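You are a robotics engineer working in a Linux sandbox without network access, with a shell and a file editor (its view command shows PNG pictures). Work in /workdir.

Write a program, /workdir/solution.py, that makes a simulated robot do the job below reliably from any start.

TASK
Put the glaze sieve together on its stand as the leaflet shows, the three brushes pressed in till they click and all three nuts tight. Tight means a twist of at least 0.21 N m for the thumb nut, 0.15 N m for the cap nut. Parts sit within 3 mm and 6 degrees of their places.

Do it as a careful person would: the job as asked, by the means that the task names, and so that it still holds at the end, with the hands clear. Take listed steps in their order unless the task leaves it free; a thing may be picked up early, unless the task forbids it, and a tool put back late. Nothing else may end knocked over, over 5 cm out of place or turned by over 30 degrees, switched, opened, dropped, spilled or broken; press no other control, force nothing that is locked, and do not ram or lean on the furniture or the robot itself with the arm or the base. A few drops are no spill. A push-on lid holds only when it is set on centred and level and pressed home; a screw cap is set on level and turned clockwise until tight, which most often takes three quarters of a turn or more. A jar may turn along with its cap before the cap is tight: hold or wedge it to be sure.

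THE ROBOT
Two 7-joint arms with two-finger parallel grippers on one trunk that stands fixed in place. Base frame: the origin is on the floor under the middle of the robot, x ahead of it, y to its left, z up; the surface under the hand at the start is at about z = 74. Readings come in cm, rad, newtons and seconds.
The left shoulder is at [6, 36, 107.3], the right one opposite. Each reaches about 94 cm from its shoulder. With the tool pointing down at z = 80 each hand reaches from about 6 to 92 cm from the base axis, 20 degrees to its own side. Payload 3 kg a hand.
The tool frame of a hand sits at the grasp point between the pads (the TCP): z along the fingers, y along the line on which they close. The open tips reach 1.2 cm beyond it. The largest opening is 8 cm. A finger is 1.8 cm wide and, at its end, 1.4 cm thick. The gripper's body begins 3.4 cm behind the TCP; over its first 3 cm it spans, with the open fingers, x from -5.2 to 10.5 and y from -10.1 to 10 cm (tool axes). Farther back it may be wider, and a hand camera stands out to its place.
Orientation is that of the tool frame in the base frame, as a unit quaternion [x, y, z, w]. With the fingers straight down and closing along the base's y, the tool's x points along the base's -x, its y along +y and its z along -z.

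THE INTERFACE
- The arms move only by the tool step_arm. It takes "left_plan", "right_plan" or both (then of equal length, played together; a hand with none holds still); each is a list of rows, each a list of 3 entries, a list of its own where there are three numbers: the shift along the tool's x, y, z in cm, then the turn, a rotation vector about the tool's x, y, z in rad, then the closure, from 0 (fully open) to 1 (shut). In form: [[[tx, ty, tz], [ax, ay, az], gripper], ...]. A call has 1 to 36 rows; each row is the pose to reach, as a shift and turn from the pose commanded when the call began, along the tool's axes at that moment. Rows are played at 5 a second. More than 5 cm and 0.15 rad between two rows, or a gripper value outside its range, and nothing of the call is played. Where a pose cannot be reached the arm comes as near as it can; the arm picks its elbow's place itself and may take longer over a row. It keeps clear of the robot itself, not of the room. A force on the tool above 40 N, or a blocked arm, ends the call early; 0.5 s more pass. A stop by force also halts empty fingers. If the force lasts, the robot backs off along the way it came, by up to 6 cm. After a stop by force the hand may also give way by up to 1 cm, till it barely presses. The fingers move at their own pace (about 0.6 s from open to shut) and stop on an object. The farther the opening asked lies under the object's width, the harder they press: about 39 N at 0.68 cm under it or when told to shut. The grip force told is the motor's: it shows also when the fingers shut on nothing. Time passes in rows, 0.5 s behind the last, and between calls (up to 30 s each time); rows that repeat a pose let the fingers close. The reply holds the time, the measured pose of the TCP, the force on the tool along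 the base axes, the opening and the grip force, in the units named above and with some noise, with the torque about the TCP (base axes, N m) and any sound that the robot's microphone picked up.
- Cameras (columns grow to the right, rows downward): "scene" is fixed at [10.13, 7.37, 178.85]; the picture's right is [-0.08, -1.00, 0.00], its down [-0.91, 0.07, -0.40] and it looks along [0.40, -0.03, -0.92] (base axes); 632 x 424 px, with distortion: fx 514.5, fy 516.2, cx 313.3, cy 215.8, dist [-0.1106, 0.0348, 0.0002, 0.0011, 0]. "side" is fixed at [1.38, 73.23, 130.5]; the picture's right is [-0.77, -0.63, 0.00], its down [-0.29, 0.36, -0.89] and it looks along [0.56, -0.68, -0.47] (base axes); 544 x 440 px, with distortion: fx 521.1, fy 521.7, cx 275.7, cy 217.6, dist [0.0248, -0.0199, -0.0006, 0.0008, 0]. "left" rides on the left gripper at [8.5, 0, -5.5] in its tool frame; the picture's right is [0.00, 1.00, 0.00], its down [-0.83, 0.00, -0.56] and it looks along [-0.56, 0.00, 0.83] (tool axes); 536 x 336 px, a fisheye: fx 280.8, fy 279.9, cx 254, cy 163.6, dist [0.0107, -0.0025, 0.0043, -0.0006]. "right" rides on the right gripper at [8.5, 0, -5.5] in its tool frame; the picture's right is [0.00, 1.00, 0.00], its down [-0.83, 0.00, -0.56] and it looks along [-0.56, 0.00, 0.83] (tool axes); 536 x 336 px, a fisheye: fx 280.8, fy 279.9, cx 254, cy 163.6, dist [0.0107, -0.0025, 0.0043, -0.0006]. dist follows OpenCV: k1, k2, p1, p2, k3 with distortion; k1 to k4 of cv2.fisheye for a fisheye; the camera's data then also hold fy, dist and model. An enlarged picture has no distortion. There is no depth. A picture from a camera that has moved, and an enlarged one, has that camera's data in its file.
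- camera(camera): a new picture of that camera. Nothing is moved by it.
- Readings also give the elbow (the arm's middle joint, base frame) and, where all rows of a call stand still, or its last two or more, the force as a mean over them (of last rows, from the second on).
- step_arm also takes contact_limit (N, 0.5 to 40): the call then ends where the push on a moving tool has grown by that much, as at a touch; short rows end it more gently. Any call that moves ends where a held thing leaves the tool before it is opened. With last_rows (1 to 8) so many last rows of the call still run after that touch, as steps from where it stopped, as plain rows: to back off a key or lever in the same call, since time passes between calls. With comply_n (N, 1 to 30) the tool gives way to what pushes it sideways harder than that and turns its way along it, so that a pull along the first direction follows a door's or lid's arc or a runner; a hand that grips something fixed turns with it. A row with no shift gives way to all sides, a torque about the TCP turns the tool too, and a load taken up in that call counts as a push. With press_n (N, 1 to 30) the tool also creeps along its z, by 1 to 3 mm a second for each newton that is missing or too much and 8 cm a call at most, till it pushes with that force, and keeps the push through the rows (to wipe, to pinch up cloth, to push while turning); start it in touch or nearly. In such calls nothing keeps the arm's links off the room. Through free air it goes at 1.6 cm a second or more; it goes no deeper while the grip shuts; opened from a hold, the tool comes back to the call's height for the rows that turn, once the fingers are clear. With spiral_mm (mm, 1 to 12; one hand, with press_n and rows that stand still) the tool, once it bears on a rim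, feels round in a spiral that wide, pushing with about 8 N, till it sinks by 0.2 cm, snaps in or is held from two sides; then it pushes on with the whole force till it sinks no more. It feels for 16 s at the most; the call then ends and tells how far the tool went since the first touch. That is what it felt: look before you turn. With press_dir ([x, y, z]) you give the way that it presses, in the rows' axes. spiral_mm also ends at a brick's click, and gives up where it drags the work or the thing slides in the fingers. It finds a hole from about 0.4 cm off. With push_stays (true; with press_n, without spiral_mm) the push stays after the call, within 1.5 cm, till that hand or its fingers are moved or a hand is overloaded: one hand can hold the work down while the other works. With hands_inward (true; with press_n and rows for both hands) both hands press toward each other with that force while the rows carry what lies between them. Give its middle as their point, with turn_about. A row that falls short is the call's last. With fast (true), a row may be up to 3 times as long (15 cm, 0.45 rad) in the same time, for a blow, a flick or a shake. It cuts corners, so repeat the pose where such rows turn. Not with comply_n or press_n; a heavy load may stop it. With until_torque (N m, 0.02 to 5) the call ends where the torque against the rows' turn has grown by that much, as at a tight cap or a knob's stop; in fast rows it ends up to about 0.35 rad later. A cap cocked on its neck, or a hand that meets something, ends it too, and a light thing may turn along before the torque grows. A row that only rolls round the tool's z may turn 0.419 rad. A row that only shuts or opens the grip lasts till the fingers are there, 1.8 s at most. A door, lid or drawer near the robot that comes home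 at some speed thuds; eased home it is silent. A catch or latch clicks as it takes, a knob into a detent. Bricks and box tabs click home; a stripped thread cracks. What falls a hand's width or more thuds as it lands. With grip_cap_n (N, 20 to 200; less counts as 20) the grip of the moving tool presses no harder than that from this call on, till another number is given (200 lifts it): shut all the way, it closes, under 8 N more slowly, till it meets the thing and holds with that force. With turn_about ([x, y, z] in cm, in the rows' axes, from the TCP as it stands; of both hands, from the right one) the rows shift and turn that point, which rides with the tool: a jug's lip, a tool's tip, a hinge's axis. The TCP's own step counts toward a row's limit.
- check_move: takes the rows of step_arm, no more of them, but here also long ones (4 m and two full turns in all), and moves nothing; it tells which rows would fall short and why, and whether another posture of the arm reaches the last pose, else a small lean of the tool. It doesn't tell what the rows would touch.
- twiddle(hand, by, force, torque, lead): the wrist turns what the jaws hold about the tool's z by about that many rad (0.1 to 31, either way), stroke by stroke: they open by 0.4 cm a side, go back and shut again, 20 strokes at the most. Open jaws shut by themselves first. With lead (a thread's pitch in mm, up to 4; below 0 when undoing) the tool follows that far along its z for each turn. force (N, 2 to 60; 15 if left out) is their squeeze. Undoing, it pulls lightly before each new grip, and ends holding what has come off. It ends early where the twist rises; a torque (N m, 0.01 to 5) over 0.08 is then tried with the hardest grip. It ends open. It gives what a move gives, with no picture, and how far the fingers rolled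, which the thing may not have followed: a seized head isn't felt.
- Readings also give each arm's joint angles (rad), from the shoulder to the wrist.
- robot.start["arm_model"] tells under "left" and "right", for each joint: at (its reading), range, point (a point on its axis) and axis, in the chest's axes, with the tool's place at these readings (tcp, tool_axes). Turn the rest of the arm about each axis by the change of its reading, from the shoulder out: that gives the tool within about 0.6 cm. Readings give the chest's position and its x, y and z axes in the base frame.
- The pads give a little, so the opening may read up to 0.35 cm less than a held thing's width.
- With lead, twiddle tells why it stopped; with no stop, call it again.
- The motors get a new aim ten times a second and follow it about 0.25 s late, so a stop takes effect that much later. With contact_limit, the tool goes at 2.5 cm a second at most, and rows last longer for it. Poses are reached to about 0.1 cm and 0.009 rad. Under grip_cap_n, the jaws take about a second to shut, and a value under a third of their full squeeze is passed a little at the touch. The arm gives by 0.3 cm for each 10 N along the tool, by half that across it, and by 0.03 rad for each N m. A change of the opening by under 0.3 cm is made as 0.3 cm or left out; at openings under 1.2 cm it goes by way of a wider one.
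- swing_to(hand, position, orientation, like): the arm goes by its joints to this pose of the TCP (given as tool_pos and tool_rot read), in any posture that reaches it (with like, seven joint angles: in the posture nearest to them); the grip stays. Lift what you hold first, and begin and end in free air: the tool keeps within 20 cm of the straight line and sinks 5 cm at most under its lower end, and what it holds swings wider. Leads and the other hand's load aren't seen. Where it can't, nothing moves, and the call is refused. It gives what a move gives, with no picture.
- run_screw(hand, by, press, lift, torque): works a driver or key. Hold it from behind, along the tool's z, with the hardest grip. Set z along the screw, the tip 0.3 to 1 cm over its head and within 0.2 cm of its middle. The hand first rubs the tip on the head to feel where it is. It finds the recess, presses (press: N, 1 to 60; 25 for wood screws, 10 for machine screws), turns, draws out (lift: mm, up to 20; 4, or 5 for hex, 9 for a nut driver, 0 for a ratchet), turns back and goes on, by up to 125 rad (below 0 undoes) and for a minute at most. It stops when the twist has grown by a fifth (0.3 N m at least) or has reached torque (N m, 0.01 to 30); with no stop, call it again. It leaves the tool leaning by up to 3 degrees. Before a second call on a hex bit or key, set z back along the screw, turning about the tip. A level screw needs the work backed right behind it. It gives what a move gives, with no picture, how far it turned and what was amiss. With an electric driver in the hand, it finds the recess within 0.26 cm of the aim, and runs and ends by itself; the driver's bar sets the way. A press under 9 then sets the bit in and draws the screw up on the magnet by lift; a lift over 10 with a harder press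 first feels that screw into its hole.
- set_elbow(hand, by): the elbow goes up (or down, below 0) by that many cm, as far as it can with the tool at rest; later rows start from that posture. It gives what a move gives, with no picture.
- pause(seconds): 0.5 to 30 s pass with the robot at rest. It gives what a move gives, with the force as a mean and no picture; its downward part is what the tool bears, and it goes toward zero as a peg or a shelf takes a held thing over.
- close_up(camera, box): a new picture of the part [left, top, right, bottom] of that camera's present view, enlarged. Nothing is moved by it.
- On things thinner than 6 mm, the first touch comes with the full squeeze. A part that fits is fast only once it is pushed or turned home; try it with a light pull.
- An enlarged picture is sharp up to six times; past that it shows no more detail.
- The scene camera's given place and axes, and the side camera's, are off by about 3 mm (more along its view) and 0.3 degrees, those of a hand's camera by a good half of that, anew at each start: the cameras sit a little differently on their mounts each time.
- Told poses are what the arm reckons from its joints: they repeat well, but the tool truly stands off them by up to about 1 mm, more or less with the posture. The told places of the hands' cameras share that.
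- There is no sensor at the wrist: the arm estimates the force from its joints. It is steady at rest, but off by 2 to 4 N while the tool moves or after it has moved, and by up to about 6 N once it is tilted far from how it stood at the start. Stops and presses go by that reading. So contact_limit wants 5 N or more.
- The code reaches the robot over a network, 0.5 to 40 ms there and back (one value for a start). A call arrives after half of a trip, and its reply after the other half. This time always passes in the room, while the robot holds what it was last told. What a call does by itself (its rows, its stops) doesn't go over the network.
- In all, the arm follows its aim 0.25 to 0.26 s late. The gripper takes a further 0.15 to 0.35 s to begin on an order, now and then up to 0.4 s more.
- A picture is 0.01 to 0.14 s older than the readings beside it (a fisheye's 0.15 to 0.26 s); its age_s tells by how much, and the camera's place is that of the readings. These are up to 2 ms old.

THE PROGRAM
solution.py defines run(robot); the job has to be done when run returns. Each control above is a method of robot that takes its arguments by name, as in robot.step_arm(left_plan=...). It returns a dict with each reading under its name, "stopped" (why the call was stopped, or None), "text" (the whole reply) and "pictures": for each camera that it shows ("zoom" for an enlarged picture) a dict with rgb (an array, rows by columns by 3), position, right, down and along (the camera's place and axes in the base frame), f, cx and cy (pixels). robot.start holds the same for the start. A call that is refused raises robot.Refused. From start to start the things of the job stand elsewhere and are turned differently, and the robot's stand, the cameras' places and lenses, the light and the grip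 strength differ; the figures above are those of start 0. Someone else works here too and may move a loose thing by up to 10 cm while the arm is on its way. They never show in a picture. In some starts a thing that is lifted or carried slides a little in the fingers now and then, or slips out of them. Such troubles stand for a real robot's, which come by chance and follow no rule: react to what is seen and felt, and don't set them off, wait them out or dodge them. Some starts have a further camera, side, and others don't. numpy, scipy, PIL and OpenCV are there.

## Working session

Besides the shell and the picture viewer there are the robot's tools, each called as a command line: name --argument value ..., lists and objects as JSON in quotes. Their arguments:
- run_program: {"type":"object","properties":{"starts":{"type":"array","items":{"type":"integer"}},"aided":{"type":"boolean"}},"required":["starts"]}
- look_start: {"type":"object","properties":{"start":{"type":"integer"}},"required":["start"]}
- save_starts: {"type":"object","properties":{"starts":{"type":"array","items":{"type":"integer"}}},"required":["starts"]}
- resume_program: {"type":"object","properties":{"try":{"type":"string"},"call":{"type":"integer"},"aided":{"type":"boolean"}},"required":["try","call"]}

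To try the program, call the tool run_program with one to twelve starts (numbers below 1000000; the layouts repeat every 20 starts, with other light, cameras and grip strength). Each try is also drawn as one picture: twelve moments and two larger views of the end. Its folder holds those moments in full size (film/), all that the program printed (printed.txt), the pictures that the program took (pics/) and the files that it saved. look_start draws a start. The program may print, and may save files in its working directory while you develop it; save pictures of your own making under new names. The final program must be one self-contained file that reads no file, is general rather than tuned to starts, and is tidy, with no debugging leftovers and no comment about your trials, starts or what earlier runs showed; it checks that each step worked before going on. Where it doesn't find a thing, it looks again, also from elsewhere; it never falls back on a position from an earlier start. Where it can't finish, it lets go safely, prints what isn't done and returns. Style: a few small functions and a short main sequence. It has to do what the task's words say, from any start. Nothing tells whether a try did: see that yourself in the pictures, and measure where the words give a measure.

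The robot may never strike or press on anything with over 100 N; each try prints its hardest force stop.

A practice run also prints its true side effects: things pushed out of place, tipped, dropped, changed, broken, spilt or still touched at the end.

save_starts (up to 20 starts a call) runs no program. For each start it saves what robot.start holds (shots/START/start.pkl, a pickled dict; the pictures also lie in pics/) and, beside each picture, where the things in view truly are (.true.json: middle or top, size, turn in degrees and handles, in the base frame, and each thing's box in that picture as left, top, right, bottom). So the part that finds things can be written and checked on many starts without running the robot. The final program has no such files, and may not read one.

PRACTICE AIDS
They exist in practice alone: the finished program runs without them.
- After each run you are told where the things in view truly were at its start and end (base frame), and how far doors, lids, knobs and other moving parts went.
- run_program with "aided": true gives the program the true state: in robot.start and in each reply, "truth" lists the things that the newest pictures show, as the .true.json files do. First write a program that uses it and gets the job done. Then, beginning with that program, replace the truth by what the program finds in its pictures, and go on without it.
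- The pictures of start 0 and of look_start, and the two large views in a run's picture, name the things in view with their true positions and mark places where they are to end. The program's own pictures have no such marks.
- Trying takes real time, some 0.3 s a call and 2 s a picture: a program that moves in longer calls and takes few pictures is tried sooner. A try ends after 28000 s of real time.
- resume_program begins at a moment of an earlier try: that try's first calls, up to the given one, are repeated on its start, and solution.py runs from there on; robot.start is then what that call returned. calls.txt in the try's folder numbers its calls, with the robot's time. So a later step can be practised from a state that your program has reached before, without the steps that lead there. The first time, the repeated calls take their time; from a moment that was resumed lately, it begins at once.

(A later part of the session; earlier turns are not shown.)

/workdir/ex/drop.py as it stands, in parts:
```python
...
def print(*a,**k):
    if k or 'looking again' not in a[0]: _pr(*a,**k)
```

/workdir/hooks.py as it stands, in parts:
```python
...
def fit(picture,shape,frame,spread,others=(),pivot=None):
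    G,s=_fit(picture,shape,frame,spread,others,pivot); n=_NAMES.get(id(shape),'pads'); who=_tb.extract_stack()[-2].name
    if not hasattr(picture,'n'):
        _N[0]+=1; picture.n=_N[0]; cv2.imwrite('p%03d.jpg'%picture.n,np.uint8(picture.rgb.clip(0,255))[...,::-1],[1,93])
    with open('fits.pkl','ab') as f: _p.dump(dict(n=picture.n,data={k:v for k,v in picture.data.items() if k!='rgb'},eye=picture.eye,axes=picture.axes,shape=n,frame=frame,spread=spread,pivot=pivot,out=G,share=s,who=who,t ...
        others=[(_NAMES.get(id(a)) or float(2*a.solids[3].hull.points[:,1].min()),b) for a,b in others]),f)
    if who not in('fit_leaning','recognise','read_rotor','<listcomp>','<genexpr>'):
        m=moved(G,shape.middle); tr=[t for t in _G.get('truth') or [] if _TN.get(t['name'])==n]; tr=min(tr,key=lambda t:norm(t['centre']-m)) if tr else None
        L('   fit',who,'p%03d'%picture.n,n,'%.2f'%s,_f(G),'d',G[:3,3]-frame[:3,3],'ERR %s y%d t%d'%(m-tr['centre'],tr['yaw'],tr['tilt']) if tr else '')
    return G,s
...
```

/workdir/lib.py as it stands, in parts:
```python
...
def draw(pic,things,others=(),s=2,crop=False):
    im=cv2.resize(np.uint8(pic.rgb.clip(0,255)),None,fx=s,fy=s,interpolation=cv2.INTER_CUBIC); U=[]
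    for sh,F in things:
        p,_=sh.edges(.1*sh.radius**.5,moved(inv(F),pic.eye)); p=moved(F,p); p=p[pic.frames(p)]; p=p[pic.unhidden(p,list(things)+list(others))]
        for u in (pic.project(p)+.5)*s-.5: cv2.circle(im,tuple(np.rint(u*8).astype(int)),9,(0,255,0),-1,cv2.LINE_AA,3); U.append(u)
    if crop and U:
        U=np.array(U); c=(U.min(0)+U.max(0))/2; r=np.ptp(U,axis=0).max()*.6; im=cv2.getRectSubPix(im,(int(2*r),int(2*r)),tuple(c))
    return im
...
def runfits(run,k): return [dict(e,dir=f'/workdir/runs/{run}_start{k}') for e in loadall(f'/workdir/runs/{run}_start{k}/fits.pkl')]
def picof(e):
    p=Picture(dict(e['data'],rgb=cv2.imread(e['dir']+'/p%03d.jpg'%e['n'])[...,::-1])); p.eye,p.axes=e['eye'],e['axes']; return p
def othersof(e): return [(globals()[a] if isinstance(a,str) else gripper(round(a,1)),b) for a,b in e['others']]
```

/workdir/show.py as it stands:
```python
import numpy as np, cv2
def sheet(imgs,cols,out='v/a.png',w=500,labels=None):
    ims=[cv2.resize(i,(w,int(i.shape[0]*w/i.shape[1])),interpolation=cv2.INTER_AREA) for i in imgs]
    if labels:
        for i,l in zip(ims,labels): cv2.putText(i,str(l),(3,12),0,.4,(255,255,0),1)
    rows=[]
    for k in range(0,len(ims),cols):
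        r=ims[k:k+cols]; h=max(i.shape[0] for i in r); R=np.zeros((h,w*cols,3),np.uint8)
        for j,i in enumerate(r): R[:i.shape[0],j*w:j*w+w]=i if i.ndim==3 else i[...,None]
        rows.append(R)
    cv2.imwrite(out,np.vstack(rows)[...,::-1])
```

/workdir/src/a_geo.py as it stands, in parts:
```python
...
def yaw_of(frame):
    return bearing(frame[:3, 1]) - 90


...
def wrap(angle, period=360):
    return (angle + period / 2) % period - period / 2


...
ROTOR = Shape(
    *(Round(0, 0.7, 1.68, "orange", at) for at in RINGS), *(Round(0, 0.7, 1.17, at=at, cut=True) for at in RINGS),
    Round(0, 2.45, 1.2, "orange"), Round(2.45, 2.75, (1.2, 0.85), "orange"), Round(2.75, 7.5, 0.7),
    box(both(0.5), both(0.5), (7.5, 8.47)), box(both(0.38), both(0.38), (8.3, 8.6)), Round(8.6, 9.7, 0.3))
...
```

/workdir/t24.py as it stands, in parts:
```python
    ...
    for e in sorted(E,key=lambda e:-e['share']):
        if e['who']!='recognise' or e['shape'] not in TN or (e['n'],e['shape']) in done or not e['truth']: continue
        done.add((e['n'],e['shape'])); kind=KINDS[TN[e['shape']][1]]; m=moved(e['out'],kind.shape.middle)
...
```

```bash
cd /workdir && for s in 206 210; do echo == $s; ./lg 035 $s "read_rotor" 40 | grep -v "recognise\|look_at\|pick_up\|0 None" | head -17; done; ./lg 035 210 "MOUNT bush" 18 | tail -11
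```

```text
== 206
 964 1034 read_rotor [65.3 4.04 82.2 ] y50.6 t0.0
 964 1034 === MOUNT crank call 486
 968 1034 in_reach plan_to_open_spot 150 crank 0.5 right [50. 6. 78. 23. 0. 0.] [ 49. -19. 78. 60. 0. 0.]
 973 1048 fit readings_of p099 CRANK 0.66 [55.59 5.83 74. ] y-177.0 t0.0 d [-0.02 0.04 0. ] ERR [-0.06 -0. 0. ] y-177 t0
 973 1048 fit readings_of p099 CRANK 0.15 [54.17 5.07 74. ] y-154.8 t0.0 d [0.01 0.06 0. ] ERR [-1.24 -1.71 0. ] y-177 t0
 973 1048 fit readings_of p099 CRANK 0.27 [53.97 4.58 75.15] y125.6 t90.0 d [0.09 0.1 0. ] ERR [-1.64 1.22 -1.15] y-177 t0
 973 1048 fit readings_of p099 CRANK 0.32 [52.23 5.81 75.15] y-65.2 t90.0 d [-0.03 -0.29 0. ] ERR [ 1.86 -1.96 -1.15] y-177 t0
 973 1048 fit readings_of p099 CRANK 0.34 [50.68 4.56 75.15] y86.7 t90.0 d [-0.03 -0.05 0. ] ERR [ 0.07 1.23 -1.15] y-177 t0
 974 1048 fit readings_of p099 CRANK 0.31 [54.66 6. 75.15] y-144.6 t90.0 d [ 0.13 -0.29 0. ] ERR [-0.84 -2.16 -1.15] y-177 t0
 987 1065 step_arm 503 right {'cl': 7} [49.19, -19.02, 77.71] F [0.5, 0.1, 2.8] w 1.74 []
 991 1069 fit readings_of p100 CRANK 0.66 [ 53.14 -15.63 74. ] y-139.5 t0.0 d [-0.01 -0.04 0. ] ERR [-0.1 -0.09 0. ] y-139 t0
 991 1069 fit readings_of p100 CRANK 0.14 [ 51.34 -17.19 74. ] y118.0 t0.0 d [-0.11 0.12 0. ] ERR [-1.16 2.26 0. ] y-139 t0
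 991 1069 fit readings_of p100 CRANK 0.31 [ 53.17 -17.08 75.15] y-178.6 t90.0 d [0.12 0.13 0. ] ERR [-1.55 0.37 -1.15] y-139 t0
 991 1069 fit readings_of p100 CRANK 0.31 [ 50.13 -18.05 75.15] y-17.0 t90.0 d [ 0.12 -0.13 0. ] ERR [ 2.26 -0.79 -1.15] y-139 t0
 992 1069 fit readings_of p100 CRANK 0.36 [ 49.38 -20.04 75.15] y80.2 t90.0 d [ 0.03 -0. 0. ] ERR [-1.33 0.54 -1.15] y-139 t0
 992 1069 fit readings_of p100 CRANK 0.34 [ 52.87 -15.77 75.15] y-103.8 t90.0 d [ 0.05 -0.08 0. ] ERR [ 1.08 -1.97 -1.15] y-139 t0
 992 1069 stand_down ok
== 210
1074 1164 read_rotor [57.36 -2.36 82.2 ] y47.4 t0.0
1074 1164 === MOUNT crank call 598
1078 1164 in_reach plan_to_open_spot 150 crank 2.0 right [ 71. -39. 78. 28. 0. -10.] [ 47. 17. 78. 100. 0. -10.]
1083 1179 fit readings_of p128 CRANK 0.47 [ 74.77 -36.67 74. ] y-145.4 t0.0 d [ 0.01 -0.06 0. ] ERR [-0.22 0.18 0. ] y-152 t0
1083 1179 fit readings_of p128 CRANK 0.20 [ 68.39 -39.98 74. ] y16.5 t0.0 d [ 0.01 -0.07 0. ] ERR [-2.07 -0.96 0. ] y-152 t0
1087 1181 fit readings_of p129 CRANK 0.62 [ 74.83 -37.49 74. ] y-153.7 t0.0 d [0.04 0.19 0. ] ERR [-0.36 -0.32 0. ] y-152 t0
1087 1181 fit readings_of p129 CRANK 0.60 [ 75.72 -36.46 74. ] y-148.0 t0.0 d [ 0.01 -0.19 0. ] ERR [0.66 0.49 0. ] y-152 t0
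1095 1181 in_reach plan_to_open_spot 150 crank 1.6 right [ 70. -40. 78. 26. 0. -10.] [ 47. 17. 78. 100. 0. -10.]
1098 1194 fit readings_of p130 CRANK 0.62 [ 75.03 -37.18 74. ] y-152.0 t0.0 d [-0.22 0.14 0. ] ERR [-0.12 -0.08 0. ] y-152 t0
1103 1196 fit readings_of p131 CRANK 0.60 [ 75.69 -36.53 74. ] y-148.5 t0.0 d [ 0.07 -0.26 0. ] ERR [0.61 0.44 0. ] y-152 t0
1103 1196 fit readings_of p131 CRANK 0.65 [ 74.8 -37.42 74. ] y-153.6 t0.0 d [0.11 0.25 0. ] ERR [-0.38 -0.26 0. ] y-152 t0
1123 1224 step_arm 631 right {'cl': 7} [47.02, 17.3, 77.76] F [0.3, -0.1, 1.8] w 1.71 []
1126 1228 fit readings_of p132 CRANK 0.53 [45.75 22.75 74. ] y-76.6 t0.0 d [ 0.02 -0.02 0. ] ERR [-0.06 -0.23 0. ] y-78 t0
1131 1230 fit readings_of p133 CRANK 0.63 [46.03 22.34 74. ] y-78.7 t0.0 d [-0.24 0.12 0. ] ERR [ 0.13 -0.67 0. ] y-78 t0
1131 1230 fit readings_of p133 CRANK 0.55 [44.62 22.84 74. ] y-63.9 t0.0 d [-0.02 -0.17 0. ] ERR [-0.66 0.05 0. ] y-78 t0
1135 1230 stand_down ok
1142 1247 in_reach plan_to_seat 4 crank 1.7 left [ 46. 22. 75. -79. 0. 0.] [ 58. -3. 91. -43. 0. 0.]
 609 643 fit aim p104 BUSH 0.81 [57.44 -2.38 93.36] y19.0 t1.4 d [ 0.08 0.02 -0.05] ERR [ 0.05 -0.06 -0.04] y174 t1
 609 643 fit find_seat p104 BRIDGE 0.75 [57.44 -2.33 87. ] y-100.9 t0.0 d [ 0.03 -0.01 0. ] ERR [ 0.04 -0.03 0. ] y79 t0
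 609 643 aim goal [57.43 -2.34 89.6 79.29 -0.06 -1.27] held [ 0.04 -0.01 2.6 ]
 612 645 fit aim p105 BUSH 0.81 [57.46 -2.32 92.61] y19.0 t0.3 d [ 0.04 -0.07 -0.02] ERR [ 0.05 -0.12 -0.09] y174 t1
 612 645 fit find_seat p105 BRIDGE 0.79 [57.44 -2.35 87. ] y-101.0 t0.0 d [-0.01 -0.02 0. ] ERR [ 0.04 -0.05 0. ] y79 t0
 612 645 aim goal [57.41 -2.39 89.61 79.29 0.12 -1.21] held [ 0.01 -0.02 2.61]
 621 654 step_arm 450 right {'cl': 10} [57.4, -2.38, 90.4] F [0.2, 1.3, 0.9] w 2.92 ['row 35 (right hand): CONTACT
 636 660 step_arm 451 right {'press_n': 9} [57.15, -2.5, 90.14] F [1.6, 1.5, 0.7] w 2.89 ['the right tool went since the first touch: [-0.26, -0.15, -0.26]', 'row 10 (rig
 642 664 fit aim p106 BUSH 0.68 [57.42 -2.41 93.54] y18.8 t1.3 d [ 0. -0.05 -0.03] ERR [ 0.02 0.01 -0.06] y178 t1
 642 664 fit find_seat p106 BRIDGE 0.10 [57.38 -2.37 87. ] y-100.9 t0.0 d [-0.06 -0.02 0. ] ERR [-0.02 0.03 -6. ] y80 t3
 642 664 aim goal [57.38 -2.44 89.59 79.13 0.17 -2.81] held [ 0.03 -0.05 2.59]
```

```bash
cd /workdir && sed -i "s/if who not in('fit_leaning','recognise',/if who not in('fit_leaning','readings_of',/" hooks.py; sed -i "s/fit_leaning'/fit_leaning\\\\|readings_of'/" lg; sed -i "s/e\['who'\]!='recognise'/e['who']!='readings_of'/" t24.py; W=250 ./lg 035 210 "step_arm 451" 22 | grep -v "aim goal"; grep "step_arm 451" runs/035_start210/log.txt | cut -c150-; ./lg 035 206 "plan_to_seat . crank" 14 | grep -v "recognise\|look_at\|pick_up"
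```

```text
 636 660 step_arm 451 right {'press_n': 9} [57.15, -2.5, 90.14] F [1.6, 1.5, 0.7] w 2.89 ['the right tool went since the first touch: [-0.26, -0.15, -0.26]', 'row 10 (right hand): it sank and bears again, or is held from two sides; the commanded pose
 642 664 fit aim p106 BUSH 0.68 [57.42 -2.41 93.54] y18.8 t1.3 d [ 0. -0.05 -0.03] ERR [ 0.02 0.01 -0.06] y178 t1
 642 664 fit find_seat p106 BRIDGE 0.10 [57.38 -2.37 87. ] y-100.9 t0.0 d [-0.06 -0.02 0. ] ERR [-0.02 0.03 -6. ] y80 t3
 644 666 fit aim p107 BUSH 0.66 [57.4 -2.4 92.59] y19.3 t0.4 d [-0.05 -0.03 -0.02] ERR [-0. -0.1 -0.11] y179 t0
 644 666 fit find_seat p107 BRIDGE 0.10 [57.32 -2.38 87. ] y-100.9 t0.0 d [-0.11 -0.03 0. ] ERR [-0.08 -0.08 -5.1 ] y81 t2
 653 675 step_arm 464 right {'cl': 10} [57.45, -2.41, 92.72] F [1.0, 0.4, -0.5] w 2.88 ['row 18 (right hand): CONTACT
 663 680 step_arm 465 right {'press_n': 9} [57.28, -2.42, 90.07] F [1.7, 0.8, -1.8] w 2.85 ['the right tool went since the first touch: [-0.05, -0.09, -1.42]', 'row 10 (right hand): it sank and bears again, or is held from two sides; the commanded po
 669 684 fit aim p108 BUSH 0.68 [57.41 -2.31 93.44] y19.2 t0.4 d [-0.03 0.04 -0.05] ERR [ 0.02 -0.12 -0.06] y-177 t1
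 669 684 fit find_seat p108 BRIDGE 0.07 [57.39 -2.35 87. ] y-100.9 t0.0 d [-0.04 0. 0. ] ERR [-0.11 -0.15 -6. ] y79 t0
 672 686 fit aim p109 BUSH 0.69 [57.46 -2.34 92.63] y19.2 t0.1 d [-0.01 0.02 0.03] ERR [ 0.05 -0.04 -0.07] y-177 t1
 672 686 fit find_seat p109 BRIDGE 0.08 [57.44 -2.37 87. ] y-100.9 t0.0 d [ 0. -0.02 0. ] ERR [-0.06 -0.07 -5.2 ] y79 t1
 687 695 step_arm 473 right {'cl': 10} [57.37, -2.42, 90.04] F [-0.3, -0.2, -2.2] w 2.85 ['row 36 (right hand): CONTACT
 726 711 step_arm 474 right {'press_n': 9} [57.36, -2.68, 89.69] F [1.0, 0.5, -2.2] w 2.85 ['the right tool went since the first touch: [-0.03, -0.26, -0.37]', 'row 10 (right hand): it sank and bears again, or is held from two sides; the commanded po
 726 711 set_in ok
 730 714 fit is_seated p110 BUSH 0.88 [57.4 -2.53 87.09] y20.3 t1.1 d [-0.04 -0.18 0.09] ERR [-0.01 -0.05 -0.11] y-174 t1
 730 714 leave_seated ok
 730 714 === MOUNT thumb nut call 478
 735 723 in_reach plan_to_seat 150 thumb nut 0.6 left [ 44. 8. 75. -80. 0. 0.] [ 59. 7. 90. -81. 0. 0.]
5, -0.26]', 'stopped in row 10 (right hand): it sank and bears again, or is held from two sides; the commanded pose is now ']
 995 1077 in_reach plan_to_seat 3 crank 4.1 left [ 53. -16. 75. -140. 0. 0.] [ 66. 4. 91. -39. 0. 0.]
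1014 1108 fit aim p102 CRANK 0.75 [65.39 4.06 93.46] y-39.3 t0.6 d [ 0.08 -0.02 0.02] ERR [ 0.05 0.06 -0.01] y-39 t0
1014 1108 fit find_seat p102 ROTOR 0.54 [65.23 4.05 82.2 ] y49.8 t0.0 d [-0.07 0.01 0. ] ERR [ 1.37 0.59 -0.05] y81 t1
1014 1108 aim goal [ 65.62 3.68 91.04 -40.41 0.07 0.52] held [0.53 0.03 1.35]
1016 1110 fit aim p103 CRANK 0.79 [65.21 4.05 92.58] y-40.2 t0.6 d [-0.02 -0.01 -0.03] ERR [ 0.08 -0.01 -0.05] y-40 t1
1017 1110 fit find_seat p103 ROTOR 0.58 [65.22 4.06 82.2 ] y50.2 t0.0 d [-0.01 0.01 0. ] ERR [ 1.36 0.6 -0.05] y81 t1
1017 1110 aim goal [ 65.64 3.73 91.1 -39.86 0.07 0.02] held [ 0.53 -0.02 1.4 ]
1020 1115 step_arm 534 left {'cl': 10} [65.65, 3.68, 92.07] F [-1.5, -0.3, 2.3] w 2.15 ['row 16 (left hand): CONTACT
1023 1117 fit aim p104 CRANK 0.77 [65.24 4.19 93.48] y-39.7 t0.5 d [0.01 0.04 0.01] ERR [ 0.01 0.05 -0.04] y-40 t0
1024 1117 fit find_seat p104 ROTOR 0.54 [65.23 4.12 82.2 ] y50.9 t0.0 d [0.01 0.05 0. ] ERR [ 1.36 0.66 -0.05] y81 t1
1024 1117 aim goal [ 65.63 3.76 91.07 -39.2 0.08 -0.2 ] held [0.54 0.02 1.37]
```

```bash
cd /workdir && python3 - <<'E'
from lib import *
ims=[];lab=[]
for run,k in (('035',206),('035',210),('035',205),('035',207),('035',213),('035',216),('035',218),('035',208),('034',109),('034',112),('034',101)):
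    E=[e for e in runfits(run,k) if e['who'] in('read_rotor','<listcomp>') and e['shape']=='ROTOR']; t=[t for t in E[0]['truth'] if 'rotor' in t['name']]
    S=sorted({(round(float(e['share']),3),round(wrap(yaw_of(e['out'])))) for e in E},reverse=True); o=[]
    for s in S:
        if all(abs(wrap(s[1]-u[1]))>10 for u in o): o.append(s)
    print(k,t and wrap(t[0]['yaw']+90),o[:4])
    if k in(206,210):
        e=max(E,key=lambda e:e['share']); p=picof(e); ims+=[draw(p,[(ROTOR,e['out'])],othersof(e),s=2)]; lab+=[str(k)]
sheet(ims,2,'v/a.png',600,lab)
E
```

```text
206 171.0 [(0.529, 51), (0.523, 171), (0.514, -70), (0.41, 40)]
210 168.0 [(0.495, 47), (0.481, 167), (0.48, -73), (0.375, -62)]
205 63.0 [(0.675, 63), (0.636, -57), (0.594, -177), (0.481, -28)]
207 -59.0 [(0.664, -60), (0.64, 61), (0.61, -180), (0.476, 29)]
213 169.0 [(0.656, 169), (0.62, -71), (0.619, 49), (0.47, 75)]
216 172.0 [(0.644, 172), (0.614, -68), (0.603, 52), (0.482, -79)]
218 -68.0 [(0.563, 171), (0.561, 51), (0.549, -71), (0.442, -82)]
208 -73.0 [(0.704, -73), (0.655, 47), (0.643, 167), (0.498, 16)]
109 56.0 [(0.67, 55), (0.644, -65), (0.611, 175), (0.498, -35)]
112 -62.0 [(0.59, -62), (0.586, 58), (0.568, 178), (0.42, 23)]
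101 -53.0 [(0.616, -53), (0.589, 67), (0.562, -173), (0.445, -66)]
```

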